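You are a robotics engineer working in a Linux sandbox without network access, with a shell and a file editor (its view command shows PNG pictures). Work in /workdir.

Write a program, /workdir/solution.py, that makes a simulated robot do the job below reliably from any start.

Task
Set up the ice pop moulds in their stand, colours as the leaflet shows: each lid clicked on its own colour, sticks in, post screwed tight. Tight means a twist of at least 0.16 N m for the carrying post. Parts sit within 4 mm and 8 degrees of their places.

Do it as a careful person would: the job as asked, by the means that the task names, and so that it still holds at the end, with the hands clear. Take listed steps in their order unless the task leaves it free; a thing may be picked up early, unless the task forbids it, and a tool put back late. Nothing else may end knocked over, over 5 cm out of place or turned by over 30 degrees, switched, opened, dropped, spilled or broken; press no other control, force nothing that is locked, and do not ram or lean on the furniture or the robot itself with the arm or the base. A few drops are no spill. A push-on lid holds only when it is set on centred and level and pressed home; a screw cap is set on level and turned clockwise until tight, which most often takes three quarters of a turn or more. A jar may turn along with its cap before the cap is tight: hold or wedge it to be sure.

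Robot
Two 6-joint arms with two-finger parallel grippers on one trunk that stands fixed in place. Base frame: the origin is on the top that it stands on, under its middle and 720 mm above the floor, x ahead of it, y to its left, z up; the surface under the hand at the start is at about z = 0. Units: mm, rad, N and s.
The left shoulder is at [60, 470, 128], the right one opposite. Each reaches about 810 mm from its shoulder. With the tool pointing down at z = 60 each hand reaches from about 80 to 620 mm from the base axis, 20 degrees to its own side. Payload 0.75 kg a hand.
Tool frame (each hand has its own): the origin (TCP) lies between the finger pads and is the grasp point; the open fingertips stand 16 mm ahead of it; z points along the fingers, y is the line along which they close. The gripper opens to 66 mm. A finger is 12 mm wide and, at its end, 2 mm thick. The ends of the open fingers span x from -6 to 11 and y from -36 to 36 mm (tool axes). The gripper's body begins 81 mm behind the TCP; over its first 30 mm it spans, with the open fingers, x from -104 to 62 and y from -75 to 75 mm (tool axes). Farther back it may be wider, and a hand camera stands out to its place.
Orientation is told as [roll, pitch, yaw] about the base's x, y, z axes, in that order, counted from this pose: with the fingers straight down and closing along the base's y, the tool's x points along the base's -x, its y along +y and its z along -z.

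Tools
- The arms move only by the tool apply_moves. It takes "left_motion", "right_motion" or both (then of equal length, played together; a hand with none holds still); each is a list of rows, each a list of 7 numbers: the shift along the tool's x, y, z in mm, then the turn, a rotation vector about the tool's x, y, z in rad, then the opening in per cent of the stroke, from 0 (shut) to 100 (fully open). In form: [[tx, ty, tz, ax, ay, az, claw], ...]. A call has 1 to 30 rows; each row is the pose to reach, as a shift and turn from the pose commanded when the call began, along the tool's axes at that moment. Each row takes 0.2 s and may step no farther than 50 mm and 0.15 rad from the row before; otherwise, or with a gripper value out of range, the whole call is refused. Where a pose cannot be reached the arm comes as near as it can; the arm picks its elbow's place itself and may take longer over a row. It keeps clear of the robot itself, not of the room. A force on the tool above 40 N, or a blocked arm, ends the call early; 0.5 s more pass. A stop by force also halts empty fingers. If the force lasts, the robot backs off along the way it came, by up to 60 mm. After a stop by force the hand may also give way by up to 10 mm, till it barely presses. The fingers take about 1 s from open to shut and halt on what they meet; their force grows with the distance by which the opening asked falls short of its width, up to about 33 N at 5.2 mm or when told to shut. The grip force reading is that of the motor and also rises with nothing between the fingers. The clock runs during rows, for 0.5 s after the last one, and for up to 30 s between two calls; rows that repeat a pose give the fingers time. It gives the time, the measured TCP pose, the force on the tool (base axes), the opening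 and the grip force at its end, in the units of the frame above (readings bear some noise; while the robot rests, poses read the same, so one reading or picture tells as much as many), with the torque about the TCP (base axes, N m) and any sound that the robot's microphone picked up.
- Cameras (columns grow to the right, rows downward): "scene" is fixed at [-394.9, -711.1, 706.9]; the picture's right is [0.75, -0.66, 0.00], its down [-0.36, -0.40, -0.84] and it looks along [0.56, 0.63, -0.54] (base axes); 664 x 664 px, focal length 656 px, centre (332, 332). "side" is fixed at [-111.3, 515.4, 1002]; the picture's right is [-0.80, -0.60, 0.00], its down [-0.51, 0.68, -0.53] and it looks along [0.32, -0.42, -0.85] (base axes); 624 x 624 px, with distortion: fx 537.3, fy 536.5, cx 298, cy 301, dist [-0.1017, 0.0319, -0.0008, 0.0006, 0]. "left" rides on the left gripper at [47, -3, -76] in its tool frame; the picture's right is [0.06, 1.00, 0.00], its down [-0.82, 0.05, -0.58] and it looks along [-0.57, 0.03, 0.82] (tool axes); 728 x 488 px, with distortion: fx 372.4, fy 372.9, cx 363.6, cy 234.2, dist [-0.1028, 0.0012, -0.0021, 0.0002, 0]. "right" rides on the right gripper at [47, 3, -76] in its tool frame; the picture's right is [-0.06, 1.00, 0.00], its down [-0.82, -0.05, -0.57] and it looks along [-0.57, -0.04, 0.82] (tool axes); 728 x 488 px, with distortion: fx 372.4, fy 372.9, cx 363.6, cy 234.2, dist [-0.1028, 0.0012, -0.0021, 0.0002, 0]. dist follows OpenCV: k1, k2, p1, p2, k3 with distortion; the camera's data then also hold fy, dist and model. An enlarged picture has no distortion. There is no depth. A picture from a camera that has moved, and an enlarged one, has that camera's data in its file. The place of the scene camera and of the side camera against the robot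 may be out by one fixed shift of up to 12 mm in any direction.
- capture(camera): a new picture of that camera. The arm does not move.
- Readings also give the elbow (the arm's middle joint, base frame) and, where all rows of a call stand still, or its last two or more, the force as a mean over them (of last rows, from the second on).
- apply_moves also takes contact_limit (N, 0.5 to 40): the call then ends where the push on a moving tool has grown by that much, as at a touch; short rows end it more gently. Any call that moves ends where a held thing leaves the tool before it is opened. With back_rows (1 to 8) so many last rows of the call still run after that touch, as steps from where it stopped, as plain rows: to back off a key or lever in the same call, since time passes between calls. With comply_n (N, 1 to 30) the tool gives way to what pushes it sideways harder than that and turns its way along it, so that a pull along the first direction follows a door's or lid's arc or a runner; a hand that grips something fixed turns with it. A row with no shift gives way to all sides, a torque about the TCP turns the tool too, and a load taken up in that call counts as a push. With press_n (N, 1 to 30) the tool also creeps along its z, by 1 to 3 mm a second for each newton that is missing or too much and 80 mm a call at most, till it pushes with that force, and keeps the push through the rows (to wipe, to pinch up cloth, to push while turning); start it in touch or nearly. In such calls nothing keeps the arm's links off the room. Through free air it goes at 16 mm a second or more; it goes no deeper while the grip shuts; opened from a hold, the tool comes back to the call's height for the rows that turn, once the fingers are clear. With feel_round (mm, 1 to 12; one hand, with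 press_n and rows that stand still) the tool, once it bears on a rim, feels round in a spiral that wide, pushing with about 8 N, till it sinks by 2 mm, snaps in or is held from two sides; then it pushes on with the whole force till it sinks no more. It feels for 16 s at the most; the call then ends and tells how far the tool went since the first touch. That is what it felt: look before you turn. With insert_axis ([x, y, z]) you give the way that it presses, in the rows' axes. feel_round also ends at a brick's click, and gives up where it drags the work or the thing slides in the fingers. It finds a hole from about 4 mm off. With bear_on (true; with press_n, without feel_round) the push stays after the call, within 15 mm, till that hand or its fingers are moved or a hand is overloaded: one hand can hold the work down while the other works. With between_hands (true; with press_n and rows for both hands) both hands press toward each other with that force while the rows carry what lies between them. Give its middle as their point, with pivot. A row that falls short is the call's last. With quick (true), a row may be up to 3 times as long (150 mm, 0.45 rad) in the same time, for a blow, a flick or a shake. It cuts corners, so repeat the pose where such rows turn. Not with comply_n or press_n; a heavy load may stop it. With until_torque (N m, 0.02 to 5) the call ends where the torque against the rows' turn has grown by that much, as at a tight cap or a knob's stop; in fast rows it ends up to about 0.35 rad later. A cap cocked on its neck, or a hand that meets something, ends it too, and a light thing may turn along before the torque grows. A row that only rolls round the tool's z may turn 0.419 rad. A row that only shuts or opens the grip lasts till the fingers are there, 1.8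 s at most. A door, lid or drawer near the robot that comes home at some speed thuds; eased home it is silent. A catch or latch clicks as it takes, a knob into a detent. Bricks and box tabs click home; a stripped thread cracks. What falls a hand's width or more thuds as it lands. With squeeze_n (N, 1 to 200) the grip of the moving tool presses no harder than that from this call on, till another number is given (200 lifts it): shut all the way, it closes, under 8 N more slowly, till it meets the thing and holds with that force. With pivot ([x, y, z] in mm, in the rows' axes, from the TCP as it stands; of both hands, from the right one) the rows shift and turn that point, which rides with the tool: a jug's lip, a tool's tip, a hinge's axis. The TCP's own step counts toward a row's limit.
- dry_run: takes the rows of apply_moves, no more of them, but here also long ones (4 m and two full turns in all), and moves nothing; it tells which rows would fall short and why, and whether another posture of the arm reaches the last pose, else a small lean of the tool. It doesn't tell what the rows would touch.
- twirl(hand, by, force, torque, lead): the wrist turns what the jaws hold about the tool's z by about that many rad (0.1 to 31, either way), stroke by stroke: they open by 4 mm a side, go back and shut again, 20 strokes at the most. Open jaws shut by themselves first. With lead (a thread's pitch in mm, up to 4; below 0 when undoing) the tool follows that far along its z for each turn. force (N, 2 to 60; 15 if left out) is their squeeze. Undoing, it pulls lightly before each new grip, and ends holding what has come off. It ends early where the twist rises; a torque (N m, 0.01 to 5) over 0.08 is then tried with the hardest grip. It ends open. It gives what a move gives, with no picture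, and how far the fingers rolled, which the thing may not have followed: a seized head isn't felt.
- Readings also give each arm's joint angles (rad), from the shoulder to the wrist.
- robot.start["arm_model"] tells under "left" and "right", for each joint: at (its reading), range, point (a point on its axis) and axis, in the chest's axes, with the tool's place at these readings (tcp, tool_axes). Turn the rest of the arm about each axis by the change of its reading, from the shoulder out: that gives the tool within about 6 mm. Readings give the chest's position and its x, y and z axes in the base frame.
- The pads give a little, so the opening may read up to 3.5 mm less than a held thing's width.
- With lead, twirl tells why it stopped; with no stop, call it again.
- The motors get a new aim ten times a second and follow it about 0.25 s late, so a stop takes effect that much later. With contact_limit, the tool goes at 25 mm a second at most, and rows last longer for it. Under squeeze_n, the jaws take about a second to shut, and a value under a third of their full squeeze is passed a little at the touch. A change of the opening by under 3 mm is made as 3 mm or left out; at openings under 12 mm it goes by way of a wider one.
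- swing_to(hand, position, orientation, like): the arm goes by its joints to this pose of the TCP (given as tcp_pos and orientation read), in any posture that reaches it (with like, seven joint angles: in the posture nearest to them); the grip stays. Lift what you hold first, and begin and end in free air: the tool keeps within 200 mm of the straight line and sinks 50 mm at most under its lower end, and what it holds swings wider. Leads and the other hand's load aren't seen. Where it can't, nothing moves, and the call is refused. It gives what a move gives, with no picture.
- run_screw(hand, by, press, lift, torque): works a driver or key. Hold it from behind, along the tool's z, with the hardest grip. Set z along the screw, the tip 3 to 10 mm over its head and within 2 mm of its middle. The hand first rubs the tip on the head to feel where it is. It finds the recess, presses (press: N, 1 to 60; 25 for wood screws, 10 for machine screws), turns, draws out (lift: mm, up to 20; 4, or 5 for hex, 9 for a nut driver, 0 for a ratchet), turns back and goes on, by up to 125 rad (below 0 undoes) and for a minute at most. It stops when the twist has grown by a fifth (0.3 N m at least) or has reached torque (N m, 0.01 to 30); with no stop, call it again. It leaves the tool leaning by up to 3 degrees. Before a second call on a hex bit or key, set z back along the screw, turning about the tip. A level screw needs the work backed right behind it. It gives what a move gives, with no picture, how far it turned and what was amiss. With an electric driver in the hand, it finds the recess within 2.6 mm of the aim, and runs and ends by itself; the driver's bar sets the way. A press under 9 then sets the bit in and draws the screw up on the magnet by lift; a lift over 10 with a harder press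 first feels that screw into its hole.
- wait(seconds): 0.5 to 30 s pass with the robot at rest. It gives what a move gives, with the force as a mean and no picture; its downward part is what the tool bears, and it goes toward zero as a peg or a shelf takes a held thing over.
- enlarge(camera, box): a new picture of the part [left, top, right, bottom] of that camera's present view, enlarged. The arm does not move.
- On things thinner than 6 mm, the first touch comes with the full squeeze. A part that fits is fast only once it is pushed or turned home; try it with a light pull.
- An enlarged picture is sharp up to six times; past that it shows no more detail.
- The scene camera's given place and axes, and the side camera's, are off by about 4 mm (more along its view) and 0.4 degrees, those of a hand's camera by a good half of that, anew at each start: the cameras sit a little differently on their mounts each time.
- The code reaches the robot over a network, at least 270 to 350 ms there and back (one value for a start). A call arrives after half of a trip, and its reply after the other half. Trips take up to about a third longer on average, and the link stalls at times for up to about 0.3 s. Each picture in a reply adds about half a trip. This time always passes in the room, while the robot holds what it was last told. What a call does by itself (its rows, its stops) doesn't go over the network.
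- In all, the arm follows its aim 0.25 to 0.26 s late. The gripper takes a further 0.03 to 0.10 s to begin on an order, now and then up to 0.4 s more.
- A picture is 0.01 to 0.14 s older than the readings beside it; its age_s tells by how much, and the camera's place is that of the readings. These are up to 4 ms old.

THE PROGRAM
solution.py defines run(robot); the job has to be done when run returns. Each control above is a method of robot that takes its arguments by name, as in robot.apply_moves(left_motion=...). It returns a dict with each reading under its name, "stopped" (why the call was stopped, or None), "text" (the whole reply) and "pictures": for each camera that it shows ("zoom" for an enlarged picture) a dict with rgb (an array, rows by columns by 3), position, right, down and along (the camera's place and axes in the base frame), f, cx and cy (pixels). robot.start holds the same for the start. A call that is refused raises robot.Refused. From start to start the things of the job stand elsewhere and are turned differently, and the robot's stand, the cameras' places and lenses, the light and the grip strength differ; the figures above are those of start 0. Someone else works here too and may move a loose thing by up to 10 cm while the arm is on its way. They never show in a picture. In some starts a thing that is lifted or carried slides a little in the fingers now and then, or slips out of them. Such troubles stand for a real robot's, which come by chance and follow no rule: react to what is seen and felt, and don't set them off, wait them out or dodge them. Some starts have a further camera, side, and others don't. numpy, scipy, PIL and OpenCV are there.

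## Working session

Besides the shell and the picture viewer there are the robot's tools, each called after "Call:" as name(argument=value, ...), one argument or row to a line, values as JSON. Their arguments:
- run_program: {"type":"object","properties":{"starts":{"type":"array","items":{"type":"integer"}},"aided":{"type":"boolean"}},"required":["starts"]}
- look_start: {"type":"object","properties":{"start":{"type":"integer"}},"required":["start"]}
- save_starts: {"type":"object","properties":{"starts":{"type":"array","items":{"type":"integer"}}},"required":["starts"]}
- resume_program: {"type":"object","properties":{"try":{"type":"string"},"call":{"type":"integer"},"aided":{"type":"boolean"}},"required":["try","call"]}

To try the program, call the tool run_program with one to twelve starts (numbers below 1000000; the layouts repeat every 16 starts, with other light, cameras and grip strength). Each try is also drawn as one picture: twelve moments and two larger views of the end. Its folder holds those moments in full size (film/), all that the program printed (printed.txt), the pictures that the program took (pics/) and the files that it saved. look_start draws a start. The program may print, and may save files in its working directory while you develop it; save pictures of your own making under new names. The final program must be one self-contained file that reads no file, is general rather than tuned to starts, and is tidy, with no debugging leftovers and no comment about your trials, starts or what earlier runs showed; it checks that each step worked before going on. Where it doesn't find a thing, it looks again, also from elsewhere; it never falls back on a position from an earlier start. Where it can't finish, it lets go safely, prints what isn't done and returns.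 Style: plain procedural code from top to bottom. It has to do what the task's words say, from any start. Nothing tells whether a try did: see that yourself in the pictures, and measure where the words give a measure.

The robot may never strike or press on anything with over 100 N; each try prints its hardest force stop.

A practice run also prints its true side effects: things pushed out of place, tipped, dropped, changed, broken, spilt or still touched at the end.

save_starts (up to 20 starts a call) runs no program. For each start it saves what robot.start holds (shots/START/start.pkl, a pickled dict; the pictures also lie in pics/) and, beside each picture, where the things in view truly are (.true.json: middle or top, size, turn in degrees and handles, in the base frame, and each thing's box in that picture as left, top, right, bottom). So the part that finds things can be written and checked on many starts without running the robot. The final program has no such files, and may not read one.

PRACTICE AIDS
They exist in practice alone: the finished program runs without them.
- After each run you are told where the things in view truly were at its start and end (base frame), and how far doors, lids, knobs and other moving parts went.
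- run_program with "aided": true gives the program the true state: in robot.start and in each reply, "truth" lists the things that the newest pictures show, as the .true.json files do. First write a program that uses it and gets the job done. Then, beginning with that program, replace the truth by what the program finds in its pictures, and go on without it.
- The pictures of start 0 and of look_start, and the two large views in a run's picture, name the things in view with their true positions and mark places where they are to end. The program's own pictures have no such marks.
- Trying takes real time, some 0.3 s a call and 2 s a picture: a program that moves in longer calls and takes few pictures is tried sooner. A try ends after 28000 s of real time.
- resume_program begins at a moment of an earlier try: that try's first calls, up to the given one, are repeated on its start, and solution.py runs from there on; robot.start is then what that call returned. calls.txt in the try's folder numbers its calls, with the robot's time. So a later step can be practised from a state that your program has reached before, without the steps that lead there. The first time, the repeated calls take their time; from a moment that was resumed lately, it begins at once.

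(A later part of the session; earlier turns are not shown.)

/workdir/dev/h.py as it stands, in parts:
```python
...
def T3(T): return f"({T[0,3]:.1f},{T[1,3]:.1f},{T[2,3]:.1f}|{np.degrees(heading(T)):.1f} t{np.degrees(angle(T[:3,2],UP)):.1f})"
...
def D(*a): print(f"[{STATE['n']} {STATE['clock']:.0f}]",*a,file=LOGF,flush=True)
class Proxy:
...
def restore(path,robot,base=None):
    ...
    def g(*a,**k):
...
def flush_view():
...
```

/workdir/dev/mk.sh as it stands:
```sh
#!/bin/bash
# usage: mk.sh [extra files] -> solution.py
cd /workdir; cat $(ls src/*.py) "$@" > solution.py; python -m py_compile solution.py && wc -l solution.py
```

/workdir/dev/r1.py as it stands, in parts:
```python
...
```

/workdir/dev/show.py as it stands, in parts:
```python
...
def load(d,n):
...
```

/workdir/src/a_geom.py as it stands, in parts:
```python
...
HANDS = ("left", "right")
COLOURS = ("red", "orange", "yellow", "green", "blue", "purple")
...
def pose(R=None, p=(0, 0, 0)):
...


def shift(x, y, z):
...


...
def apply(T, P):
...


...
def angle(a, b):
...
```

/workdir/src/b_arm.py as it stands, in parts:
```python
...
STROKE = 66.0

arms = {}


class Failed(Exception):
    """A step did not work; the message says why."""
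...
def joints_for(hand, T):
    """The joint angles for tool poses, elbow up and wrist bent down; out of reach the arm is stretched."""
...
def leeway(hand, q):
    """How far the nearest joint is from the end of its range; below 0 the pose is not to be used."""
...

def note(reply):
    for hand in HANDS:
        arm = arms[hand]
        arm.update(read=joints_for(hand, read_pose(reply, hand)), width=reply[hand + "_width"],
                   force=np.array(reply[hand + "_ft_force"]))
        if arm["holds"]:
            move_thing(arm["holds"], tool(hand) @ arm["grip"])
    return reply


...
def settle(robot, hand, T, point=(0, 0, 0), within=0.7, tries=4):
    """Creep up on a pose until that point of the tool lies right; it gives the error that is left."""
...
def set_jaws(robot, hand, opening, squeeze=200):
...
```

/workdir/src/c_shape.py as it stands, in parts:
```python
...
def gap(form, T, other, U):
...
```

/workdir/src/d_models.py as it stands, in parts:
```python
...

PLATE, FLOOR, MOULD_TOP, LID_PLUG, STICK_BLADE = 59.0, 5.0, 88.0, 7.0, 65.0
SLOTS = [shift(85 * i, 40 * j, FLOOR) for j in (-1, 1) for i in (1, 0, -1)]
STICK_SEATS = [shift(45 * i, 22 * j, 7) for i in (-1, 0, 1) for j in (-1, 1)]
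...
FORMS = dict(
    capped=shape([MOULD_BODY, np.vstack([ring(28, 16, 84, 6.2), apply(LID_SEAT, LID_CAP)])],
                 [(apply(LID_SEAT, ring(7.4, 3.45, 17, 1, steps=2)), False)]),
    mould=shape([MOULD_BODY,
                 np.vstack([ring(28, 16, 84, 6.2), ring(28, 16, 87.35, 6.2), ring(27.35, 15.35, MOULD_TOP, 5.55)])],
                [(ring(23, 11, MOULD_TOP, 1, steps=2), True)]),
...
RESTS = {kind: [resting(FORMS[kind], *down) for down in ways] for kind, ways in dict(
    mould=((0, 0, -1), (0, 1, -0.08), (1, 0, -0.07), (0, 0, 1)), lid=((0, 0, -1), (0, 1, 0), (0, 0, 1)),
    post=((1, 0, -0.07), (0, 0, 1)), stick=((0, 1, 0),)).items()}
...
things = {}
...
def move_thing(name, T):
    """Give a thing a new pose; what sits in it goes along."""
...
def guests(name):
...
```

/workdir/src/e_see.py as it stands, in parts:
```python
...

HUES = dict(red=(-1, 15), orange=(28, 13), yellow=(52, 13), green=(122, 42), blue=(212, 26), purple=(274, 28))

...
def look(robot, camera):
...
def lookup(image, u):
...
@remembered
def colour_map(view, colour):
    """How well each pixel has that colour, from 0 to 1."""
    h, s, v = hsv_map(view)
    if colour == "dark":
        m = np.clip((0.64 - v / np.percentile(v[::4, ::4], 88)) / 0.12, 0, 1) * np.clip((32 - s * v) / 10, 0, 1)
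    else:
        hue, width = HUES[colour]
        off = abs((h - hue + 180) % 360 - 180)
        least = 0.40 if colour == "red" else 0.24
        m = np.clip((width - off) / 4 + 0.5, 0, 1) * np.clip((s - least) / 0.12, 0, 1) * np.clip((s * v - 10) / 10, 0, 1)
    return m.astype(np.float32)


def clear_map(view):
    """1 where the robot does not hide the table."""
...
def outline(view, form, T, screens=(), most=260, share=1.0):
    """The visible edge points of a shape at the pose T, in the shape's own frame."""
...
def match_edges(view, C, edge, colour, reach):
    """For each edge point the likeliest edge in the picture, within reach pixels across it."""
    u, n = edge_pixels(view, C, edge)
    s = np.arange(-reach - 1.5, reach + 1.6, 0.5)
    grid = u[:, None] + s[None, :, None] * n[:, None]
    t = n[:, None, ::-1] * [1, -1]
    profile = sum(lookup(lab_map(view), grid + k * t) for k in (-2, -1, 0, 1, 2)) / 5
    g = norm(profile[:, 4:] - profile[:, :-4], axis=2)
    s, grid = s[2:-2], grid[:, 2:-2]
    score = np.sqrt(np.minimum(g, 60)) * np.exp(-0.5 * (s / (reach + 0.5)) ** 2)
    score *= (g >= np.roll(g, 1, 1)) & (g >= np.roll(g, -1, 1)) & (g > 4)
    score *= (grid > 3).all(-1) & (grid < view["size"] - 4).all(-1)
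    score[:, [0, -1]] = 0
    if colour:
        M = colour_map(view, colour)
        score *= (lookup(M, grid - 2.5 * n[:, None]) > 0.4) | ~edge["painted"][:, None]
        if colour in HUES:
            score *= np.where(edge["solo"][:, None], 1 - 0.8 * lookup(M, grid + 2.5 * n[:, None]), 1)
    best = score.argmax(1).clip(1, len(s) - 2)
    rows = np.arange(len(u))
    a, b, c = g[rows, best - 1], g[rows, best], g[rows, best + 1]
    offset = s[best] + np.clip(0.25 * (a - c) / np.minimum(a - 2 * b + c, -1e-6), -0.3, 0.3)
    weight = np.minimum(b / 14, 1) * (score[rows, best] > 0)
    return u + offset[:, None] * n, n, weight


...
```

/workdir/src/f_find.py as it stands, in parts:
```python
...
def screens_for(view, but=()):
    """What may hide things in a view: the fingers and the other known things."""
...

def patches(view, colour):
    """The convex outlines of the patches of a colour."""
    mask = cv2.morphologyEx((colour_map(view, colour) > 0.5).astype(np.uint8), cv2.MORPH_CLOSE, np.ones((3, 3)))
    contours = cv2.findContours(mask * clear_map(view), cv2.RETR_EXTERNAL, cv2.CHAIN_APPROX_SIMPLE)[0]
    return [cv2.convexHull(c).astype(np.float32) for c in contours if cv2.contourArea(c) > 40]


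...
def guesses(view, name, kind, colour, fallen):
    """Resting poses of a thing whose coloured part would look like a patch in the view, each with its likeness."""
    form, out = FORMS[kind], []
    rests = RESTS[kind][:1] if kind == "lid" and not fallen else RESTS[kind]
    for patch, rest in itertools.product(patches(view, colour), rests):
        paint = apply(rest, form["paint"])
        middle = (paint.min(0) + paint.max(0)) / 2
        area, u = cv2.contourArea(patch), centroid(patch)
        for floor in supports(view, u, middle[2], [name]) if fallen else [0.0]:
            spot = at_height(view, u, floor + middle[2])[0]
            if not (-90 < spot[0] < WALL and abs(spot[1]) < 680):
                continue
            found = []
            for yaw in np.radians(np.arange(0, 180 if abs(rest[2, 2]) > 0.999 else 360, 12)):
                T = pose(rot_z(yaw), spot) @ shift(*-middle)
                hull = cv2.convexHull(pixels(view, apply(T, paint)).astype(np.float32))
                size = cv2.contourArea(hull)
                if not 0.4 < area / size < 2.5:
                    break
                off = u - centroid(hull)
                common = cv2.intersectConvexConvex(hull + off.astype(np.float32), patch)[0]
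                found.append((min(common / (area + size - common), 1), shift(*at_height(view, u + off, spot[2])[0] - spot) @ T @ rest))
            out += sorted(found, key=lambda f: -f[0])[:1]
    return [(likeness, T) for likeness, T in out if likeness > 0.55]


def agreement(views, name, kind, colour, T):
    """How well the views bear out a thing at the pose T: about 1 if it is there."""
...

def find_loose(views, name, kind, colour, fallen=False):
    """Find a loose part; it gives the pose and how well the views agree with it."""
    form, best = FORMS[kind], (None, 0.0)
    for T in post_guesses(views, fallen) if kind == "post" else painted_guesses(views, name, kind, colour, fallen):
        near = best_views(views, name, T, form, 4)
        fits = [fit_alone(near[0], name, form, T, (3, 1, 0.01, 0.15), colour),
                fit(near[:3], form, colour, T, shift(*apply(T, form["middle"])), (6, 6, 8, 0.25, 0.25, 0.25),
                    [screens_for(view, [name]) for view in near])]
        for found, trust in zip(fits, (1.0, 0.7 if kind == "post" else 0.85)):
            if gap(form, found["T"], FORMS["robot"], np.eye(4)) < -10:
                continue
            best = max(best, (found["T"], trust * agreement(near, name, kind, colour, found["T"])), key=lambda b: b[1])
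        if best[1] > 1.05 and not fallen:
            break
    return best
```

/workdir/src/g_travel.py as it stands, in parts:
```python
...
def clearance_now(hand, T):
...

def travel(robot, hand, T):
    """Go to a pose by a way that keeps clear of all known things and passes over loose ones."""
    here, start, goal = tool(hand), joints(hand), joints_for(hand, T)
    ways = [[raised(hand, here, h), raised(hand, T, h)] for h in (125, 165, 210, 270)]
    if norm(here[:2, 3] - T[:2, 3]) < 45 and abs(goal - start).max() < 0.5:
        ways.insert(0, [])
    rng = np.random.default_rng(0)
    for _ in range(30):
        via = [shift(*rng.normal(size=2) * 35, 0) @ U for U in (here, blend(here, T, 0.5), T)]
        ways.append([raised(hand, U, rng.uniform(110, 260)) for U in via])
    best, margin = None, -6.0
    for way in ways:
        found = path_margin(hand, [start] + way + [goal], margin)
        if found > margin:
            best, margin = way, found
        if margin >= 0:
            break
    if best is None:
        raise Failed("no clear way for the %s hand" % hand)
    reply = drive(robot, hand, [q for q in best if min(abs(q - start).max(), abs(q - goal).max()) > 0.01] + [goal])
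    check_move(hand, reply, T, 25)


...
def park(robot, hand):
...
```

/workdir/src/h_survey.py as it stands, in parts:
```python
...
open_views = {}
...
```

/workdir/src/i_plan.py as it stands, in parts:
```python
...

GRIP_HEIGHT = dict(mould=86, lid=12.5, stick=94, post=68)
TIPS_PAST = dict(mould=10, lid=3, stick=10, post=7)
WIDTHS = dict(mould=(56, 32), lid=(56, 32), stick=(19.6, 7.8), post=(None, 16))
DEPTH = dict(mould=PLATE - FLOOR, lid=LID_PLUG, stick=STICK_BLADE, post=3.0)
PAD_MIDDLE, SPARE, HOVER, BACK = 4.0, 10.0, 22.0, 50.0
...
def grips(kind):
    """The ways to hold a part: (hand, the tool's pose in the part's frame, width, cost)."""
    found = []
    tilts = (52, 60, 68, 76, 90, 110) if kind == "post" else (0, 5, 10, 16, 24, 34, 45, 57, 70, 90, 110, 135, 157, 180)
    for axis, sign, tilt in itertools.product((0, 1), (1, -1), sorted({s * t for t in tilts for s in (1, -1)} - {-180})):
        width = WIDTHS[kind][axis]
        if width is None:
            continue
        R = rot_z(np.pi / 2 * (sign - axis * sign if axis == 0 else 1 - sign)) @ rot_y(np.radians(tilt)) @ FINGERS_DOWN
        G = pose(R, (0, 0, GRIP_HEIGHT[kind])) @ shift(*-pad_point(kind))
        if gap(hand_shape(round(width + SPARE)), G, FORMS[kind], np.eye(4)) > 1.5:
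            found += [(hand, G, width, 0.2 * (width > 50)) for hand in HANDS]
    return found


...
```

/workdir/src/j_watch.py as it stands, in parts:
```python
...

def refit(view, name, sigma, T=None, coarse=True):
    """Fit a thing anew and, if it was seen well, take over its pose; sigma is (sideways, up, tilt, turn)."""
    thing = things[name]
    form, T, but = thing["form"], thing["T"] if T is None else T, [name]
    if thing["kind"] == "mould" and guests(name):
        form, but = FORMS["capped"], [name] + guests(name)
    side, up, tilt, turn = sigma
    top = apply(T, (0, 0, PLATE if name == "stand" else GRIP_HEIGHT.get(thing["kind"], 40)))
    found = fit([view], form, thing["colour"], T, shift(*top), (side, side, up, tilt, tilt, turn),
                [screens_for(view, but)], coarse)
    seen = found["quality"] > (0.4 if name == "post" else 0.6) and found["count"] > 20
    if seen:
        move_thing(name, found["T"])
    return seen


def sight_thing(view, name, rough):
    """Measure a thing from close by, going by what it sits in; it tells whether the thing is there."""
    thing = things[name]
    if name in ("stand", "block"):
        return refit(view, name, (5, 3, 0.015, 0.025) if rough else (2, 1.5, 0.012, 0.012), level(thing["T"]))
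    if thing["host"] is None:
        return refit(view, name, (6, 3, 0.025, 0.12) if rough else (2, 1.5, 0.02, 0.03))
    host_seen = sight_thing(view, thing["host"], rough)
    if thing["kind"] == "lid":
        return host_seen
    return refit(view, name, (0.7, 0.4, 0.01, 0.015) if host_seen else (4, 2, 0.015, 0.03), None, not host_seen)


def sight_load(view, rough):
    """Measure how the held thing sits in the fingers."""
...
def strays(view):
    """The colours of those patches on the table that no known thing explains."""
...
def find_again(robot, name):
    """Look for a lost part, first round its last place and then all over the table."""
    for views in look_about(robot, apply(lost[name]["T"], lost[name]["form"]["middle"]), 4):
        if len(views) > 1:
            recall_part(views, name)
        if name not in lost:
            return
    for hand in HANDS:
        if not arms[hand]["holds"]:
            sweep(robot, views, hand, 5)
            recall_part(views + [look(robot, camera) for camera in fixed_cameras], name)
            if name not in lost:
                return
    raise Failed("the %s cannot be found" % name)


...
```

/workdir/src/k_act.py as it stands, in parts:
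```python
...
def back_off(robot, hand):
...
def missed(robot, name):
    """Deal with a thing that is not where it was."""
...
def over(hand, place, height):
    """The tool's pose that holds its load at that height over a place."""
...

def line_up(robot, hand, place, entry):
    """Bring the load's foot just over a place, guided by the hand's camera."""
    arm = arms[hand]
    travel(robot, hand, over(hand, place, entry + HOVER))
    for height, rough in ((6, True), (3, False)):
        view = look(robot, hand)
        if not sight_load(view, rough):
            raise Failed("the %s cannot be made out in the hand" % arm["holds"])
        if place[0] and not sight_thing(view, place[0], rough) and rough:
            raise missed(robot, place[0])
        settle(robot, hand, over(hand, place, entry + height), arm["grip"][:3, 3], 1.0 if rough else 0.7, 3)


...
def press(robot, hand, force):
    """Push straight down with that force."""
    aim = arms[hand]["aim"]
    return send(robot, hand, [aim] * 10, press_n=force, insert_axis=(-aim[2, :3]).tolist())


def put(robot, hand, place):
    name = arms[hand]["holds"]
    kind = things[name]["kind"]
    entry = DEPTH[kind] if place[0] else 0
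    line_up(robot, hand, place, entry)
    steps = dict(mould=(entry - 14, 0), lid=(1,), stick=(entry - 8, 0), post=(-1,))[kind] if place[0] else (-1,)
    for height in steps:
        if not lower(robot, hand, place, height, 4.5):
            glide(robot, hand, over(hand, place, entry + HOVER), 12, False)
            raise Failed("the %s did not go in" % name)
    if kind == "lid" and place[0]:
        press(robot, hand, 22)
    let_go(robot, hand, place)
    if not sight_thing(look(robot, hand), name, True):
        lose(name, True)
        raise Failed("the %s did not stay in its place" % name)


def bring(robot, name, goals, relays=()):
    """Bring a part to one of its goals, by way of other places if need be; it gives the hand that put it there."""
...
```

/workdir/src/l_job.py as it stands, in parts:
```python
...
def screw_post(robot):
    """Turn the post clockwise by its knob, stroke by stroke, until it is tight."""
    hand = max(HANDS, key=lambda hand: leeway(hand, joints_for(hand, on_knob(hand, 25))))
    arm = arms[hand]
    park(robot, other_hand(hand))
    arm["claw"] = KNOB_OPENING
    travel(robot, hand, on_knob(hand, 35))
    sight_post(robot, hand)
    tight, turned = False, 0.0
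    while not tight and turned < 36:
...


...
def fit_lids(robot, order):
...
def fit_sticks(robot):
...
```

View /workdir/v/a.png

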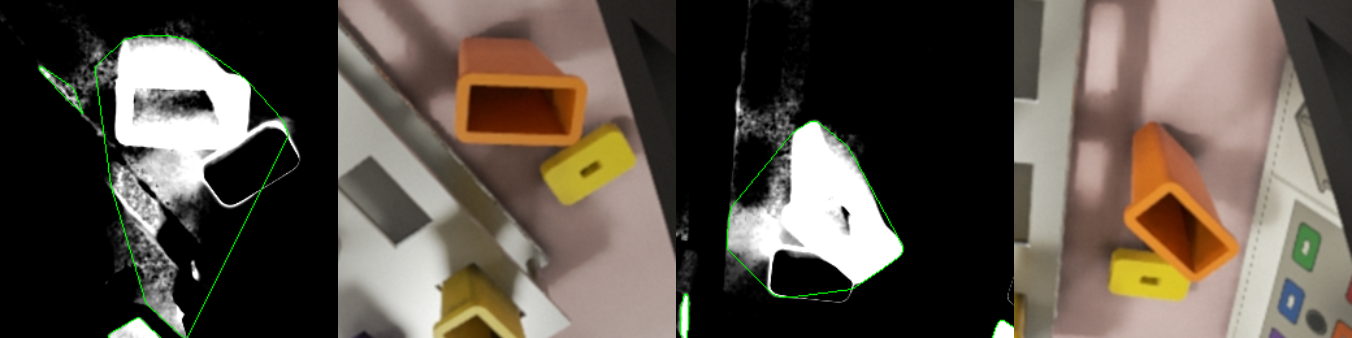

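```bash
cd /workdir; python - <<'EOF'
def sub(f,a,b):
    s=open(f).read();assert s.count(a)==1,(f,a,s.count(a));open(f,'w').write(s.replace(a,b))
sub('src/e_see.py','HUES = dict(red=(-1, 15), orange=(28, 13), yellow=(52, 13), green=(122, 42), blue=(212, 26), purple=(274, 28))',
'''HUES = dict(red=(-1, 15, 0.40), orange=(27, 14, 0.40), yellow=(52, 13, 0.30),
            green=(122, 42, 0.24), blue=(212, 26, 0.24), purple=(274, 28, 0.24))''')
sub('src/e_see.py','''def colour_map(view, colour):
    """How well each pixel has that colour, from 0 to 1."""''','''def colour_map(view, colour, ease=0.0):
    """How well each pixel has that colour, from 0 to 1; with ease, paler pixels count too."""''')
sub('src/e_see.py','''        hue, width = HUES[colour]
        off = abs((h - hue + 180) % 360 - 180)
        least = 0.40 if colour == "red" else 0.24
        m = np.clip((width - off) / 4 + 0.5, 0, 1) * np.clip((s - least) / 0.12, 0, 1) * np.clip((s * v - 10) / 10, 0, 1)
''','''        hue, width, least = HUES[colour]
        off = abs((h - hue + 180) % 360 - 180) - 25 * ease
        m = np.clip((width - off) / 4 + 0.5, 0, 1) * np.clip((s - least + ease) / 0.12, 0, 1) * np.clip((s * v - 10) / 10, 0, 1)
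''')
sub('src/e_see.py','''        M = colour_map(view, colour)
        score *= (lookup(M, grid - 2.5 * n[:, None]) > 0.4) | ~edge["painted"][:, None]
        if colour in HUES:
            score *= np.where(edge["solo"][:, None], 1 - 0.8 * lookup(M, grid + 2.5 * n[:, None]), 1)
''','''        score *= (lookup(colour_map(view, colour, 0.17), grid - 2.5 * n[:, None]) > 0.4) | ~edge["painted"][:, None]
    if colour in HUES:
        score *= 1 - 0.8 * edge["solo"][:, None] * lookup(colour_map(view, colour), grid + 2.5 * n[:, None])
''')
sub('src/f_find.py','''def patches(view, colour):
    """The convex outlines of the patches of a colour."""
    mask = cv2.morphologyEx((colour_map(view, colour) > 0.5).astype(np.uint8), cv2.MORPH_CLOSE, np.ones((3, 3)))
    contours = cv2.findContours(mask * clear_map(view), cv2.RETR_EXTERNAL, cv2.CHAIN_APPROX_SIMPLE)[0]
    return [cv2.convexHull(c).astype(np.float32) for c in contours if cv2.contourArea(c) > 40]
''','''def patches(view, colour, ease=0.0):
    """The convex outlines of the patches of a colour."""
    mask = (colour_map(view, colour, ease) > 0.5).astype(np.uint8)
    for step in (cv2.MORPH_OPEN, cv2.MORPH_CLOSE):
        mask = cv2.morphologyEx(mask, step, np.ones((3, 3)))
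    contours = cv2.findContours(mask * clear_map(view), cv2.RETR_EXTERNAL, cv2.CHAIN_APPROX_SIMPLE)[0]
    return [cv2.convexHull(c).astype(np.float32) for c in contours if cv2.contourArea(c) > 40]


def vivid_and_pale_patches(view, colour):
    """The patches of a colour, and those that grow by much when glare is allowed for."""
    vivid = patches(view, colour)
    return vivid + [pale for pale in patches(view, colour, 0.1) if not any(
        cv2.intersectConvexConvex(pale, patch)[0] > 0.75 * cv2.contourArea(pale) for patch in vivid)]
''')
sub('src/f_find.py','itertools.product(patches(view, colour), rests)','itertools.product(vivid_and_pale_patches(view, colour), rests)')
sub('src/f_find.py','''def find_loose(views''','''def could_rest(name, kind, T):
    """Whether a part could lie so: not in the table or the robot, and flat unless it leans on something."""
    form = FORMS[kind]
    lowest = apply(T, form["corners"])[:, 2].min()
    if lowest < -6 or gap(form, T, FORMS["robot"], np.eye(4)) < -10:
        return False
    if lowest < 8 and min(angle(T[2, :3], rest[2, :3]) for rest in RESTS[kind]) < 0.12 or kind == "post" and lowest < 8:
        return True
    return min(gap(form, T, t["form"], t["T"]) for other, t in things.items() if other != name) < 4


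def find_loose(views''')
sub('src/f_find.py','''            if gap(form, found["T"], FORMS["robot"], np.eye(4)) < -10:
                continue
            best = max(best, (found["T"], trust * agreement(near, name, kind, colour, found["T"])), key=lambda b: b[1])
''','''            if could_rest(name, kind, found["T"]):
                best = max(best, (found["T"], trust * agreement(near, name, kind, colour, found["T"])), key=lambda b: b[1])
''')
sub('src/j_watch.py','''    found = []
    for colour in COLOURS:
        known = [(t["form"], t["T"], 8.0) for t in things.values() if t["colour"] == colour or t["kind"] in ("leaflet", "stand")]
''','''    found = []
    known = [(t["form"], t["T"], 8.0) for t in things.values()]
    for colour in COLOURS:
''')
sub('src/d_models.py','SLOTS = [shift(85 * i, 40 * j, FLOOR)','SLOTS = [shift(85 * i, 40 * j, MOULD_SEAT)')
sub('src/d_models.py','PLATE, FLOOR, MOULD_TOP, LID_PLUG, STICK_BLADE = 59.0, 5.0, 88.0, 7.0, 65.0','PLATE, FLOOR, MOULD_SEAT, MOULD_TOP, LID_PLUG, STICK_BLADE = 59.0, 5.0, 7.5, 88.0, 7.0, 65.0')
sub('src/i_plan.py','mould=PLATE - FLOOR','mould=PLATE - MOULD_SEAT')
EOF
cat dev/t10.py; cat > dev/d8.py <<'EOF'
exec(open('/workdir/dev/show.py').read())
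for ns in ((173,175),(209,211)):
    vs=[load('022_start0',n) for n in ns]
    T,s=find_loose(vs,'orange mould','mould','orange');print(T3(T),s)
v=load('022_start0',268);print(sight_thing(v,'blue mould',True),T3(things['blue mould']['T']))
for n in (153,230): print(strays(load('022_start0',n)))
EOF
python dev/d8.py
```

```text
exec(open('/workdir/dev/r1.py').read())
for s in ([int(a) for a in sys.argv[1:]] or logs()):
    views,start=replay(s);t0=time.time()
    for v in views:
        if v['camera'] not in HANDS: align_fixed(v)
    T,order,sure=find_leaflet(views);add_thing('leaflet','leaflet',level(T));face_stand(views)
    print(s,T3(things['stand']['T']),order==list(COLOURS),round(sure,2),find_the_rest(views),round(time.time()-t0))
    tr,st=truth(s)
    print('  ',[ (n,(middle_of(n)-tr[n]['centre']).round().tolist(),round((np.degrees(heading(things[n]['T']))-tr[n]['yaw']+90)%180-90)) for n in tr if n in things and (norm(middle_of(n)-tr[n]['centre'])>8 or abs((np.degrees(heading(things[n]['T']))-tr[n]['yaw']+90)%180-90)>4)], T3(things['post']['T']))
    pickle.dump((things,arms,open_views,fixed_cameras),open(f'dev/world{s}.pkl','wb'))
    sheet([drawall(v) for v in views],5,f'v/sv{s}.png',(364,244))
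(403.0,77.0,-1.2|138.3 t0.1) 1.2013949
(403.6,77.9,-1.3|138.2 t0.5) 1.2123005
True (167.5,275.1,-0.8|80.2 t0.5)
[]
[]
```

```bash
cd /workdir; (python dev/t10.py > v/t10.txt 2>&1 &); cat > dev/exp9.py <<'EOF'
def run(robot):
    robot=Proxy(robot)
    restore('/workdir/runs/022_start0/ck0365.pkl',robot);STATE['fits']=1
    order=STATE['extra']['order'] if 'order' in STATE['extra'] else list(COLOURS)
    for k,c in enumerate(order): move_thing(c+' mould',things['stand']['T']@SLOTS[k])
    try:
        fit_lids(robot,order)
    finally: flush_view()
EOF
dev/mk.sh dev/h.py dev/exp9.py
```

```text
2001 solution.py
```

Call:
resume_program(
  try="022_start0",
  call=365,
)

```text
start 0: the program crashed; ended at 1421 s after 190 calls; force stops 0; side effects: pop lid5 is still touched; picture: runs/023_start0/film.png
truly, at the start (base frame, mm): red mould middle [398.0, 266.0, 44.0], turned -159.0 degrees; pop stick middle [248.0, -193.0, 61.0], turned -90.0 degrees; orange mould middle [404.0, 80.0, 44.0], turned 138.0 degrees; pop stick middle [247.0, -238.0, 61.0], turned -90.0 degrees; yellow mould middle [124.0, 104.0, 44.0], turned 21.0 degrees; pop stick middle [247.0, -283.0, 61.0], turned -90.0 degrees; green mould middle [42.0, 201.0, 44.0], turned -144.0 degrees; pop stick middle [204.0, -192.0, 61.0], turned -90.0 degrees; blue mould middle [167.0, 277.0, 44.0], turned -99.0 degrees; pop stick middle [203.0, -237.0, 61.0], turned -90.0 degrees; purple mould middle [478.0, 407.0, 44.0], turned -164.0 degrees; pop stick middle [203.0, -282.0, 61.0], turned -90.0 degrees; red lid middle [87.0, -20.0, 9.0], turned -76.0 degrees; orange lid middle [459.0, -351.0, 9.0], turned -86.0 degrees; yellow lid middle [407.0, -13.0, 9.0], turned 176.0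 degrees; green lid middle [476.0, -250.0, 9.0], turned -59.0 degrees
truly, at the end (base frame, mm): red mould middle [315.0, 154.0, 52.0], turned -90.0 degrees; pop stick middle [248.0, -193.0, 61.0], turned -90.0 degrees; orange mould middle [316.0, 70.0, 52.0], turned -90.0 degrees; pop stick middle [247.0, -238.0, 61.0], turned -90.0 degrees; yellow mould middle [315.0, -14.0, 52.0], turned -90.0 degrees; pop stick middle [247.0, -283.0, 61.0], turned -90.0 degrees; green mould middle [235.0, 155.0, 52.0], turned -90.0 degrees; pop stick middle [204.0, -192.0, 61.0], turned -90.0 degrees; blue mould middle [235.0, 69.0, 52.0], turned -90.0 degrees; pop stick middle [203.0, -237.0, 61.0], turned -90.0 degrees; purple mould middle [235.0, -14.0, 52.0], turned 90.0 degrees; pop stick middle [203.0, -282.0, 61.0], turned -90.0 degrees; red lid middle [315.0, 154.0, 98.0], turned -89.0 degrees; orange lid middle [459.0, -351.0, 9.0], turned -86.0 degrees; yellow lid middle [316.0, -14.0, 99.0], turned -90.0 degrees; green lid middle [235.0, 155.0, 98.0], turned -91.0 degrees
the blue mould is not where it was
the purple mould is not where it was
the right hand did not get there (None)
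the right hand did not get there (None)
the right hand did not get there (None)
the right hand did not get there (None)
the right hand did not get there (None)
the right hand did not get there (None)
the right hand did not get there (None)
the right hand did not get there (None)
Traceback (most recent call last):
  File "solution.py", line 2000, in run
    fit_lids(robot,order)
    ~~~~~~~~^^^^^^^^^^^^^
  File "solution.py", line 1899, in fit_lids
    bring(robot, *task)
    ~~~~~^^^^^^^^^^^^^^
  File "solution.py", line 1960, in g
    try: o=f(*a,**k)
           ~^^^^^^^^
  File "solution.py", line 1786, in bring
    raise Failed("the %s is not in its place" % name)
<run_path>.Failed: the purple lid is not in its place
```

```bash
cd /workdir; cat v/t10.txt; cat runs/023_start0/dev.txt | grep -v -e 'fit ' -e line_up -e 'pick$' -e let_go -e 'load True' -e 'jaws.* [1-9][0-9.]* ->' | uniq | cut -c1-150; cat runs/023_start0/printed.txt | tail
```

```text
0 (275.1,68.0,0.0|89.2 t0.0) True 0.85 [] 74
   [] (269.3,-491.0,7.7|117.3 t86.2)
3 (277.5,-31.0,0.0|89.5 t0.0) True 0.88 [] 76
   [] (119.4,3.8,7.9|138.6 t86.1)
4 (268.1,19.6,0.0|89.9 t0.0) True 0.71 [] 71
   [('red lid', [-9.0, -2.0, -2.0], -2), ('orange lid', [-8.0, 4.0, -2.0], 0), ('green lid', [-8.0, -3.0, -2.0], 0)] (471.9,-54.0,8.1|-45.5 t86.4)
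5 (272.4,17.9,0.0|89.2 t0.0) True 0.75 [] 71
   [('yellow lid', [-7.0, -3.0, -2.0], -1)] (-5.5,-85.0,8.0|-17.8 t86.1)
7 (277.1,68.2,0.0|90.1 t0.0) True 0.84 [] 80
   [] (122.7,-74.8,7.6|-14.9 t86.1)
10 (272.7,-33.1,0.0|89.9 t0.0) True 0.92 [] 63
   [] (517.7,-409.5,8.0|-145.4 t86.1)
12 (268.9,-29.3,0.0|90.2 t0.0) True 0.79 [] 40
   [] (370.7,-299.8,7.6|-157.9 t86.5)
[365 0] plan red lid (86.4,-19.2,0.1|102.9 t0.0) 1.7 left x-24 red mould (315.3,151.6,89.0|89.3 t0.3)
[373 959]   settle [0.4 0.3 0.1] F [ 1.5 -4.2 -0.7]
[374 962]   jaws left 0 -> 54.9 33.0
[380 978]   settle [ 0.5 -0.2  0.7] F [ 2.9 -2.   0.2]
[382 981]   settle [0.3 0.2 0.5] F [ 3.6 -3.6  0.3]
[383 983]   lower 1 -> 0.8 True F [-2.7  2.9 -3.6]
[383 983]   before (318.8,152.6,118.2|-0.3 t154.1)
[384 986]   !! apply_moves None {'heard': 'snap'}
[385 987]   press 22 (319.2,151.7,115.3|-0.4 t155.6) F [6.9, -1.3, 26.3]
[388 992] CHECKPOINT brought red lid real 345s
[388 992] plan orange lid (453.0,-354.0,-1.8|93.6 t0.7) 2.6 right y0 None (110.0,-90.0,0.0|0.0 t0.0)
[388 992] plan yellow lid (406.3,-16.3,-2.1|-4.3 t0.5) 0.7 right y-5 yellow mould (315.3,-18.1,89.5|89.8 t0.4)
[399 1026]   settle [-1.3 -0.4 -1.2] F [-1.3 -1.  -2.6]
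[400 1028]   jaws right 0 -> 30.9 32.6
[405 1040]   settle [-0.4  0.1 -0.3] F [-1.  -1.9 -3.7]
[407 1043]   settle [0.1 0.4 0.5] F [ 0.8  1.  -2.3]
[408 1045]   lower 1 -> 0.7 True F [ 0.3  2.4 -1.7]
[408 1045]   before (314.5,-14.5,113.3|-90.2 t174.2)
[410 1049]   press 22 (314.9,-14.6,112.9|-90.4 t171.6) F [2.1, 3.0, 27.1]
[413 1053] CHECKPOINT brought yellow lid real 391s
[413 1053] plan orange lid (453.0,-354.0,-1.8|93.6 t0.7) 2.6 right y0 None (110.0,-90.0,0.0|0.0 t0.0)
[413 1053] plan green lid (471.8,-252.9,-1.5|119.9 t0.4) 2.2 right y0 None (110.0,-90.0,0.0|0.0 t0.0)
[420 1075]   settle [ 0.3 -1.1 -1.5] F [ 7.4  4.9 -1.2]
[421 1076]   jaws right 0 -> 30.9 33.3
[428 1096]   settle [ 0.7  0.6 -0.5] F [ 1.3  5.2 -1. ]
[430 1098]   settle [ 0.  -0.  -0.2] F [-1.   3.9 -0.5]
[431 1100]   lower -1 -> -1.4 True F [-1.1  2.2 -1.4]
[434 1104] plan green lid (110.8,-90.3,-3.3|-0.1 t0.5) 0.7 left y0 green mould (236.2,152.9,89.8|89.4 t0.3)
[444 1134]   settle [-0.2 -0.4  1.3] F [ 0.9 -9.6  0.6]
[445 1138]   jaws left 0 -> 30.9 33.2
[453 1157]   settle [ 0.7 -0.2 -0.8] F [ 3.4 -6.9  1.3]
[455 1160]   settle [-0.3 -0.  -0.2] F [-2.1  1.  -1. ]
[456 1162]   lower 1 -> 0.1 True F [ 0.3  0.  -2.3]
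[456 1162]   before (236.6,148.3,116.0|88.8 t176.4)
[457 1165]   !! apply_moves None {'heard': 'snap'}
[458 1166]   press 22 (236.8,146.9,111.3|89.0 t178.2) F [0.0, 0.4, 27.3]
[461 1170] CHECKPOINT brought green lid real 477s
[461 1170] plan orange lid (453.0,-354.0,-1.8|93.6 t0.7) 2.6 right y0 None (110.0,-90.0,0.0|0.0 t0.0)
[461 1170] plan blue lid (376.2,-265.7,-1.9|-0.9 t0.4) 1.7 right x16 blue mould (234.9,69.6,89.2|-90.6 t0.2)
[471 1199]   settle [ 0.8 -0.2 -0.8] F [ 2.7  0.7 -3.6]
[472 1201]   jaws right 0 -> 54.9 33.0
[479 1225] find_holder_again
[485 1248] FAILED in put the blue mould is not where it was
[485 1248] plan blue lid (267.3,-540.8,245.1|89.9 t15.3) 2.7 right x16 None (110.0,-90.0,0.0|90.0 t0.0)
[490 1264]   settle [ 0.2  0.8 -0.1] F [-1.3 -4.6 -4.2]
[494 1270]   settle [0.6 0.2 0.6] F [ 0.5 -0.4 -3.4]
[495 1271]   lower -1 -> -2.0 True F [-1.4 -7.  -3.2]
[498 1275] plan blue lid (109.6,-90.9,-3.4|89.9 t1.2) 1.1 left x-5 blue mould (234.9,71.5,91.6|89.8 t2.4)
[509 1307]   settle [ 0.3  0.2 -0.5] F [ 0.2 10.  -3. ]
[510 1309]   jaws left 0 -> 54.9 32.6
[516 1325]   settle [-0.4 -0.7 -0.2] F [ 0.1 -2.2 -0.9]
[519 1329]   settle [ 0.2 -0.3  0.2] F [-0.3 -3.   0.2]
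[520 1331]   lower 1 -> 0.8 True F [ 0.5  0.4 -3.5]
[520 1331]   before (238.8,68.1,114.5|179.3 t174.7)
[521 1334]   !! apply_moves None {'heard': 'snap'}
[522 1335]   press 22 (239.2,67.3,112.0|179.2 t173.4) F [-0.4, -0.8, 27.5]
[525 1338] CHECKPOINT brought blue lid real 588s
[525 1338] plan orange lid (453.0,-354.0,-1.8|93.6 t0.7) 2.6 right y0 None (110.0,-90.0,0.0|0.0 t0.0)
[525 1338] plan purple lid (-1.1,-124.8,-6.9|3.8 t0.9) 1.1 right y0 purple mould (233.4,-16.4,88.6|89.5 t0.3)
[534 1365]   settle [-0.   0.1 -1.3] F [-0.5 -0.7 -2.6]
[535 1368]   jaws right 0 -> 30.9 33.0
[540 1381] find_holder_again
[546 1400] FAILED in put the purple mould is not where it was
[546 1400] plan purple lid (266.3,-540.5,244.7|-0.3 t3.0) 0.6 right y3 purple mould (233.3,-18.3,87.6|89.7 t1.0)
[548 1408] FAILED in travel the right hand did not get there (None)
[548 1408] FAILED in put the right hand did not get there (None)
[548 1408] plan purple lid (291.9,-63.0,148.9|79.2 t2.7) 0.6 right y3 purple mould (233.3,-18.3,87.6|89.7 t1.0)
[549 1409] FAILED in travel the right hand did not get there (None)
[549 1409] FAILED in put the right hand did not get there (None)
[549 1409] plan purple lid (293.0,-64.0,149.3|79.6 t1.6) 0.6 right y3 purple mould (233.3,-18.3,87.6|89.7 t1.0)
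[550 1411] FAILED in travel the right hand did not get there (None)
[550 1411] FAILED in put the right hand did not get there (None)
[550 1411] plan purple lid (293.6,-62.0,149.4|80.0 t1.1) 0.6 right y3 purple mould (233.3,-18.3,87.6|89.7 t1.0)
[551 1413] FAILED in travel the right hand did not get there (None)
[551 1413] FAILED in put the right hand did not get there (None)
[551 1413] plan purple lid (296.3,-61.2,149.5|80.4 t0.5) 0.6 right y3 purple mould (233.3,-18.3,87.6|89.7 t1.0)
[552 1415] FAILED in travel the right hand did not get there (None)
[552 1415] FAILED in put the right hand did not get there (None)
[552 1415] plan purple lid (301.8,-65.0,145.7|80.6 t2.0) 0.6 right y3 purple mould (233.3,-18.3,87.6|89.7 t1.0)
[553 1416] FAILED in travel the right hand did not get there (None)
[553 1416] FAILED in put the right hand did not get there (None)
[553 1416] plan purple lid (305.2,-69.4,141.5|80.0 t3.9) 0.6 right y3 purple mould (233.3,-18.3,87.6|89.7 t1.0)
[554 1418] FAILED in travel the right hand did not get there (None)
[554 1418] FAILED in put the right hand did not get there (None)
[554 1418] plan purple lid (301.8,-66.2,140.2|79.7 t3.7) 0.6 right y3 purple mould (233.3,-18.3,87.6|89.7 t1.0)
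[555 1420] FAILED in travel the right hand did not get there (None)
[555 1420] FAILED in put the right hand did not get there (None)
[555 1420] FAILED in bring the purple lid is not in its place
    ~~~~~~~~^^^^^^^^^^^^^
  File "solution.py", line 1899, in fit_lids
    bring(robot, *task)
    ~~~~~^^^^^^^^^^^^^^
  File "solution.py", line 1960, in g
    try: o=f(*a,**k)
           ~^^^^^^^^
  File "solution.py", line 1786, in bring
    raise Failed("the %s is not in its place" % name)
<run_path>.Failed: the purple lid is not in its place
```

```bash
cd /workdir; grep -E '^\[(479|540|403|404|406|413) ' runs/023_start0/dev.txt | cut -c1-150; python dev/show.py 023_start0:479,540,406,413 -c 2
```

```text
[404 1037]     fit lid q0.88 n172 seen0.80 [ 0.8 -0.  -0.9] [ 0.3  0.8 -0.2]
[404 1037]   load True [ 4.6 -0.1 23.5] axis [ -5.6   0.3 -57. ]
[404 1037]     fit stand q1.00 n97 seen0.07 [0.1 2.6 0.7] [-0.2  0.2 -0.5]
[404 1037]     fit mould q0.73 n24 seen0.08 [-0.6  0.1  0.1] [-0.3  0.3  0.1]
[406 1040]     fit lid q0.90 n176 seen0.81 [-0.1 -0.   0. ] [0.2 0.3 0.1]
[406 1040]   load True [ 4.6 -0.1 23.5] axis [ -5.9   0.5 -57. ]
[406 1040]     fit stand q0.99 n227 seen0.16 [ 0.6 -1.2  1. ] [0.2 0.3 0.1]
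[406 1040]     fit mould q0.71 n29 seen0.09 [-0.4  0.9 -0.2] [-0.  -0.4  0.2]
[413 1053]     fit stand q0.98 n170 seen0.13 [-0.1 -0.7  1. ] [ 0.1  0.3 -0. ]
[413 1053]     fit capped q0.95 n141 seen0.57 [ 1.2  1.  -0.6] [-0.6  0.3 -0.3]
[413 1053] CHECKPOINT brought yellow lid real 391s
[413 1053] plan orange lid (453.0,-354.0,-1.8|93.6 t0.7) 2.6 right y0 None (110.0,-90.0,0.0|0.0 t0.0)
[413 1053] plan green lid (471.8,-252.9,-1.5|119.9 t0.4) 2.2 right y0 None (110.0,-90.0,0.0|0.0 t0.0)
[413 1053] plan green lid (471.8,-252.9,-1.5|119.9 t0.4) 2.2 right y0 None (110.0,-90.0,0.0|0.0 t0.0)
[413 1053] pick
[479 1225]     fit lid q0.93 n187 seen0.81 [ 1.1 -0.  -0.2] [-0.   0.4  0.1]
[479 1225]   load True [ 2.2 -0.  24.1] axis [ 15.3   0.  -55.2]
[479 1225]     fit stand q0.99 n90 seen0.06 [1.8 1.4 1.1] [-0.5  0.3  0.2]
[479 1225]     fit mould q0.00 n0 seen0.00 [0. 0. 0.] [0. 0. 0.]
[479 1225] find_holder_again
[540 1381]     fit lid q0.83 n166 seen0.80 [-0.1 -0.   0.5] [ 0.2 -2.1  0.2]
[540 1381]   load True [ 3.3 -0.1 24.7] axis [  3.    0.2 -57.2]
[540 1381]     fit stand q0.97 n138 seen0.10 [ 1.4 -1.2  0.8] [ 0.1 -0.3 -0.3]
[540 1381]     fit mould q0.51 n18 seen0.08 [ 1.   0.1 -0. ] [ 0.1 -0.1  1. ]
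[540 1381] find_holder_again
```

View /workdir/v/a.png

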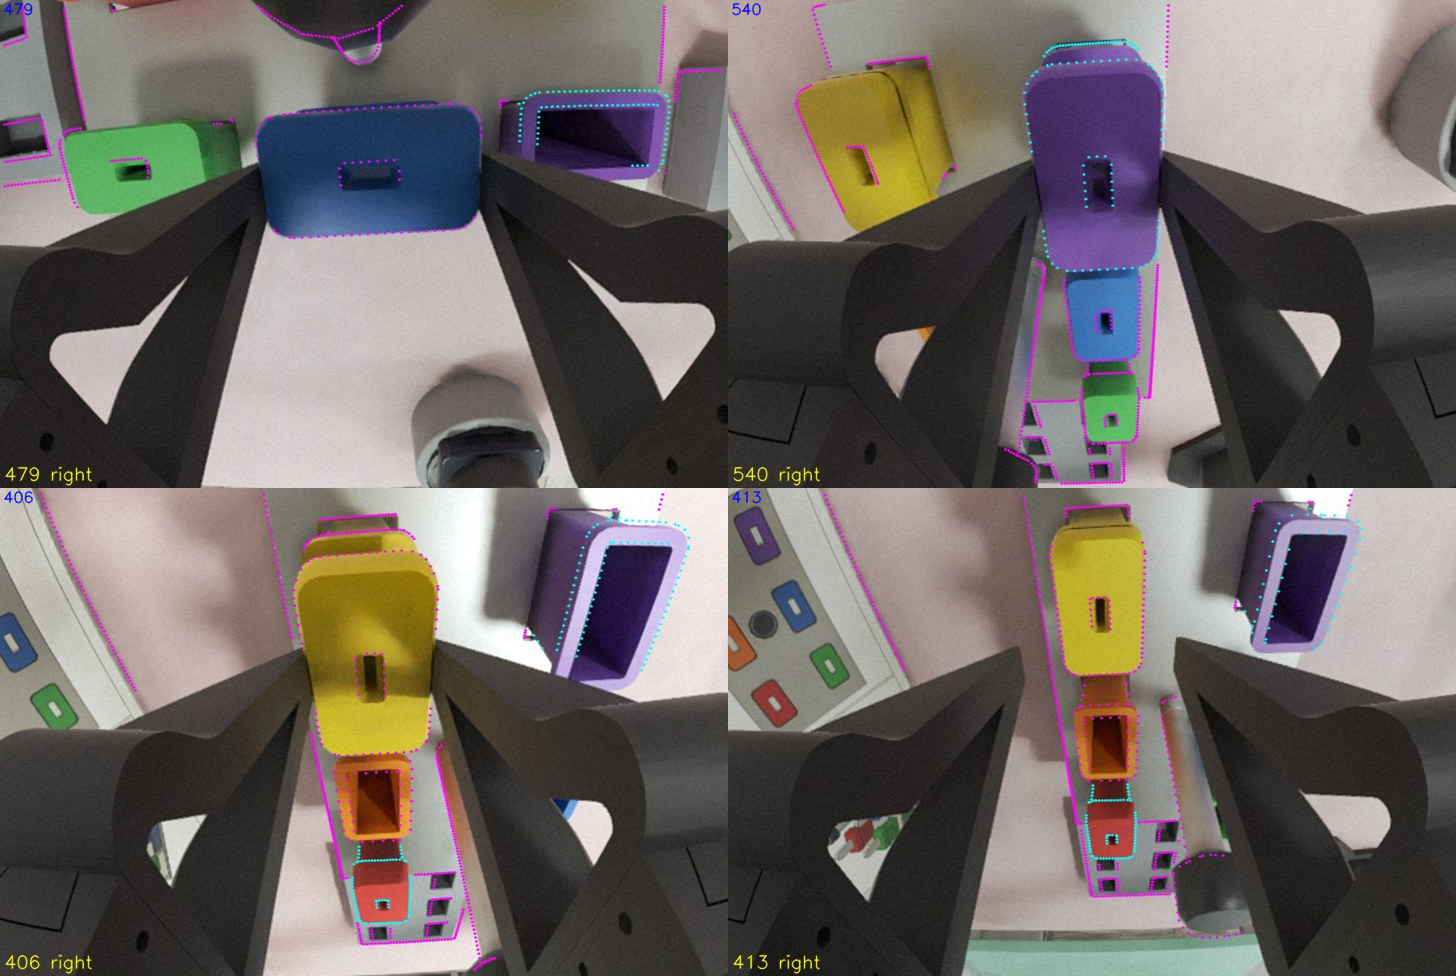

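```bash
cd /workdir; cat > dev/ed.py <<'EOF'
def sub(f,a,b):
    f='/workdir/src/'+[x for x in __import__('os').listdir('/workdir/src') if x.startswith(f+'_')][0] if len(f)==1 else f
    s=open(f).read();assert s.count(a)==1,(f,a,s.count(a));open(f,'w').write(s.replace(a,b))
EOF
python - <<'EOF'
exec(open('dev/ed.py').read())
sub('b','''arms = {}
''','''arms = {}
sounds = []
''')
sub('b','''def note(reply):
''','''def note(reply):
    if reply.get("heard"):
        sounds.append(str(reply["heard"]))
''')
sub('g','''def travel(robot, hand, T):
    """Go to a pose by a way that keeps clear of all known things and passes over loose ones."""''','''def go(robot, hand, T):
    """Go to a pose by a way that keeps clear of all known things and passes over loose ones."""''')
sub('g','''    if norm(here[:2, 3] - T[:2, 3]) < 45 and abs''','''    if norm(here[:2, 3] - T[:2, 3]) < (45 if min(here[2, 3], T[2, 3]) < 125 else 90) and abs''')
sub('g','''        travel(robot, hand, T)


def other_hand(hand):
    return HANDS[1 - HANDS.index(hand)]
''','''        go(robot, hand, T)


def travel(robot, hand, T):
    """Go to a pose once the other hand is out of the way."""
    park(robot, HANDS[1 - HANDS.index(hand)])
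    go(robot, hand, T)
''')
sub('g','''    park(robot, other_hand(hand))
    for k in''','''    if not arms[hand]["holds"]:
        arms[hand]["claw"] = STROKE
    for k in''')
sub('k','''    park(robot, other_hand(hand))
''','')
sub('l','''    park(robot, other_hand(hand))
''','')
sub('j','''def refit(view, name, sigma, T=None, coarse=True):
    """Fit a thing anew and, if it was seen well, take over its pose; sigma is (sideways, up, tilt, turn)."""
    thing = things[name]
    form, T, but = thing["form"], thing["T"] if T is None else T, [name]
    if thing["kind"] == "mould" and guests(name):
        form, but = FORMS["capped"], [name] + guests(name)
''','''def looks_of(name):
    """The shape that a thing shows, and the names of the things that make it up."""
    if things[name]["kind"] == "mould" and guests(name):
        return FORMS["capped"], [name] + guests(name)
    return things[name]["form"], [name]


def exposure(hand, T, name):
    """The share of a thing's outline that a hand's camera would see from the tool pose T."""
    arm = arms[hand]
    form, but = looks_of(name)
    view = dict(open_views[hand], T=T @ arm["mount"], tool=T, width=arm["width"])
    screens = screens_for(view, but + [arm["holds"]])
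    if arm["holds"]:
        screens.append((things[arm["holds"]]["form"], T @ arm["grip"], 2.0))
    edge = outline(view, form, things[name]["T"], screens, 100)
    return len(edge["X"]) / edge["whole"]


def refit(view, name, sigma, T=None, coarse=True):
    """Fit a thing anew and, if it was seen well, take over its pose; sigma is (sideways, up, tilt, turn)."""
    thing = things[name]
    form, but = looks_of(name)
    T = thing["T"] if T is None else T
''')
sub('j','''    if thing["kind"] == "lid":
        return host_seen
''','''    if thing["kind"] == "lid" or exposure(view["camera"], view["tool"], name) < 0.1:
        return host_seen
''')
sub('i','GRIP_HEIGHT = dict(mould=86, lid=12.5,','GRIP_HEIGHT = dict(mould=86, lid=13,')
sub('i','TIPS_PAST = dict(mould=10, lid=3,','TIPS_PAST = dict(mould=10, lid=2.8,')
sub('k','''def line_up(robot, hand, place, entry):
    """Bring the load's foot just over a place, guided by the hand's camera."""
    arm = arms[hand]
    travel(robot, hand, over(hand, place, entry + HOVER))
    for height, rough in ((6, True), (3, False)):
        view = look(robot, hand)
        if not sight_load(view, rough):
            raise Failed("the %s cannot be made out in the hand" % arm["holds"])
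        if place[0] and not sight_thing(view, place[0], rough) and rough:
            raise missed(robot, place[0])
''','''def peeking(hand, T, name):
    """A pose near T from which the hand's camera sees past its load to a thing."""
    poses = [T @ shift(x, y, 0) for x, y in itertools.product((0, 35, 65), (0, 45, -45, 65, -65))]
    poses = [shift(0, 0, max(T[2, 3] - U[2, 3], 0)) @ U for U in poses]
    worth = [exposure(hand, U, name) - norm(U[:3, 3] - T[:3, 3]) / 400 for U in poses]
    for k in np.argsort(worth)[::-1]:
        if leeway(hand, joints_for(hand, poses[k])) > 0.02 and clearance_now(hand, poses[k]) > 6:
            return poses[k]
    return T


def line_up(robot, hand, place, entry):
    """Bring the load's foot just over a place, guided by the hand's camera."""
    arm = arms[hand]
    hover = over(hand, place, entry + HOVER)
    covers = place[0] and things[arm["holds"]]["kind"] == "lid"
    travel(robot, hand, peeking(hand, hover, place[0]) if covers else hover)
    for height, rough in ((6, True), (3, False)):
        view = look(robot, hand)
        if not sight_load(view, rough):
            raise Failed("the %s cannot be made out in the hand" % arm["holds"])
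        if place[0] and (rough or not covers) and not sight_thing(view, place[0], rough) and rough:
            raise missed(robot, place[0])
        if covers and rough:
            travel(robot, hand, over(hand, place, entry + HOVER - 8))
''')
sub('k','''def put(robot, hand, place):
''','''def click_lid(robot, hand, name, G):
    """Press a lid that lies on its mould with the fingertips, on both sides of its slot, until it clicks."""
    lower_corner = np.array([PAD_MIDDLE + np.clip(-40 * G[2, 0], -5, 5), 0, 16])
    for force in (24, 30, 30):
        set_jaws(robot, hand, 0.55 * arms[hand]["span"])
        T = things[name]["T"] @ pose(G[:3, :3], (0, 0, 22)) @ shift(*-lower_corner)
        settle(robot, hand, T, lower_corner)
        del sounds[:]
        press(robot, hand, force)
        back_off(robot, hand)
        if sounds:
            return True
        sight_thing(look(robot, hand), name, True)
    return False


def put(robot, hand, place):
''')
sub('k','''    line_up(robot, hand, place, entry)
    steps''','''    line_up(robot, hand, place, entry)
    del sounds[:]
    steps''')
sub('k','''        raise Failed("the %s did not stay in its place" % name)
''','''        raise Failed("the %s did not stay in its place" % name)
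    if kind == "lid" and place[0] and not sounds and not click_lid(robot, hand, name, inv(arms[hand]["grip"])):
        raise Failed("the %s did not click" % name)
''')
sub('k','[aim] * 10, press_n','[aim] * 14, press_n')
EOF
cat > dev/exp9.py <<'EOF'
def run(robot):
    robot=Proxy(robot)
    restore('/workdir/runs/023_start0/ck0525.pkl',robot);STATE['fits']=1
    order=STATE['extra']['order'] if 'order' in STATE['extra'] else list(COLOURS)
    try:
        arms['right'].update(span=32,claw=42)
        G=min((g for g in grips('lid') if g[2]==32 and abs(g[1][2,0])<.01 and g[0]=='right'),key=lambda g:-leeway('right',joints_for('right',things['yellow lid']['T']@g[1])))[1]
        travel(robot,'right',things['yellow lid']['T']@G@shift(0,0,-50));sight_thing(look(robot,'right'),'yellow lid',True)
        D('click',click_lid(robot,'right','yellow lid',G))
        fit_lids(robot,['purple','orange'])
        fit_sticks(robot)
    except Failed as e: print(e)
    finally: flush_view()
EOF
dev/mk.sh dev/h.py dev/exp9.py
cat > dev/log.sh <<'EOF'
#!/bin/bash
cat /workdir/runs/$1/dev.txt | grep -v -e 'fit ' -e line_up -e 'pick$' -e let_go -e 'load True' -e 'jaws.* [1-9][0-9.]* ->' -e 'roll 0.04' -e 'roll -' | uniq | cut -c1-150
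EOF
chmod +x dev/log.sh
```

```text
2062 solution.py
```

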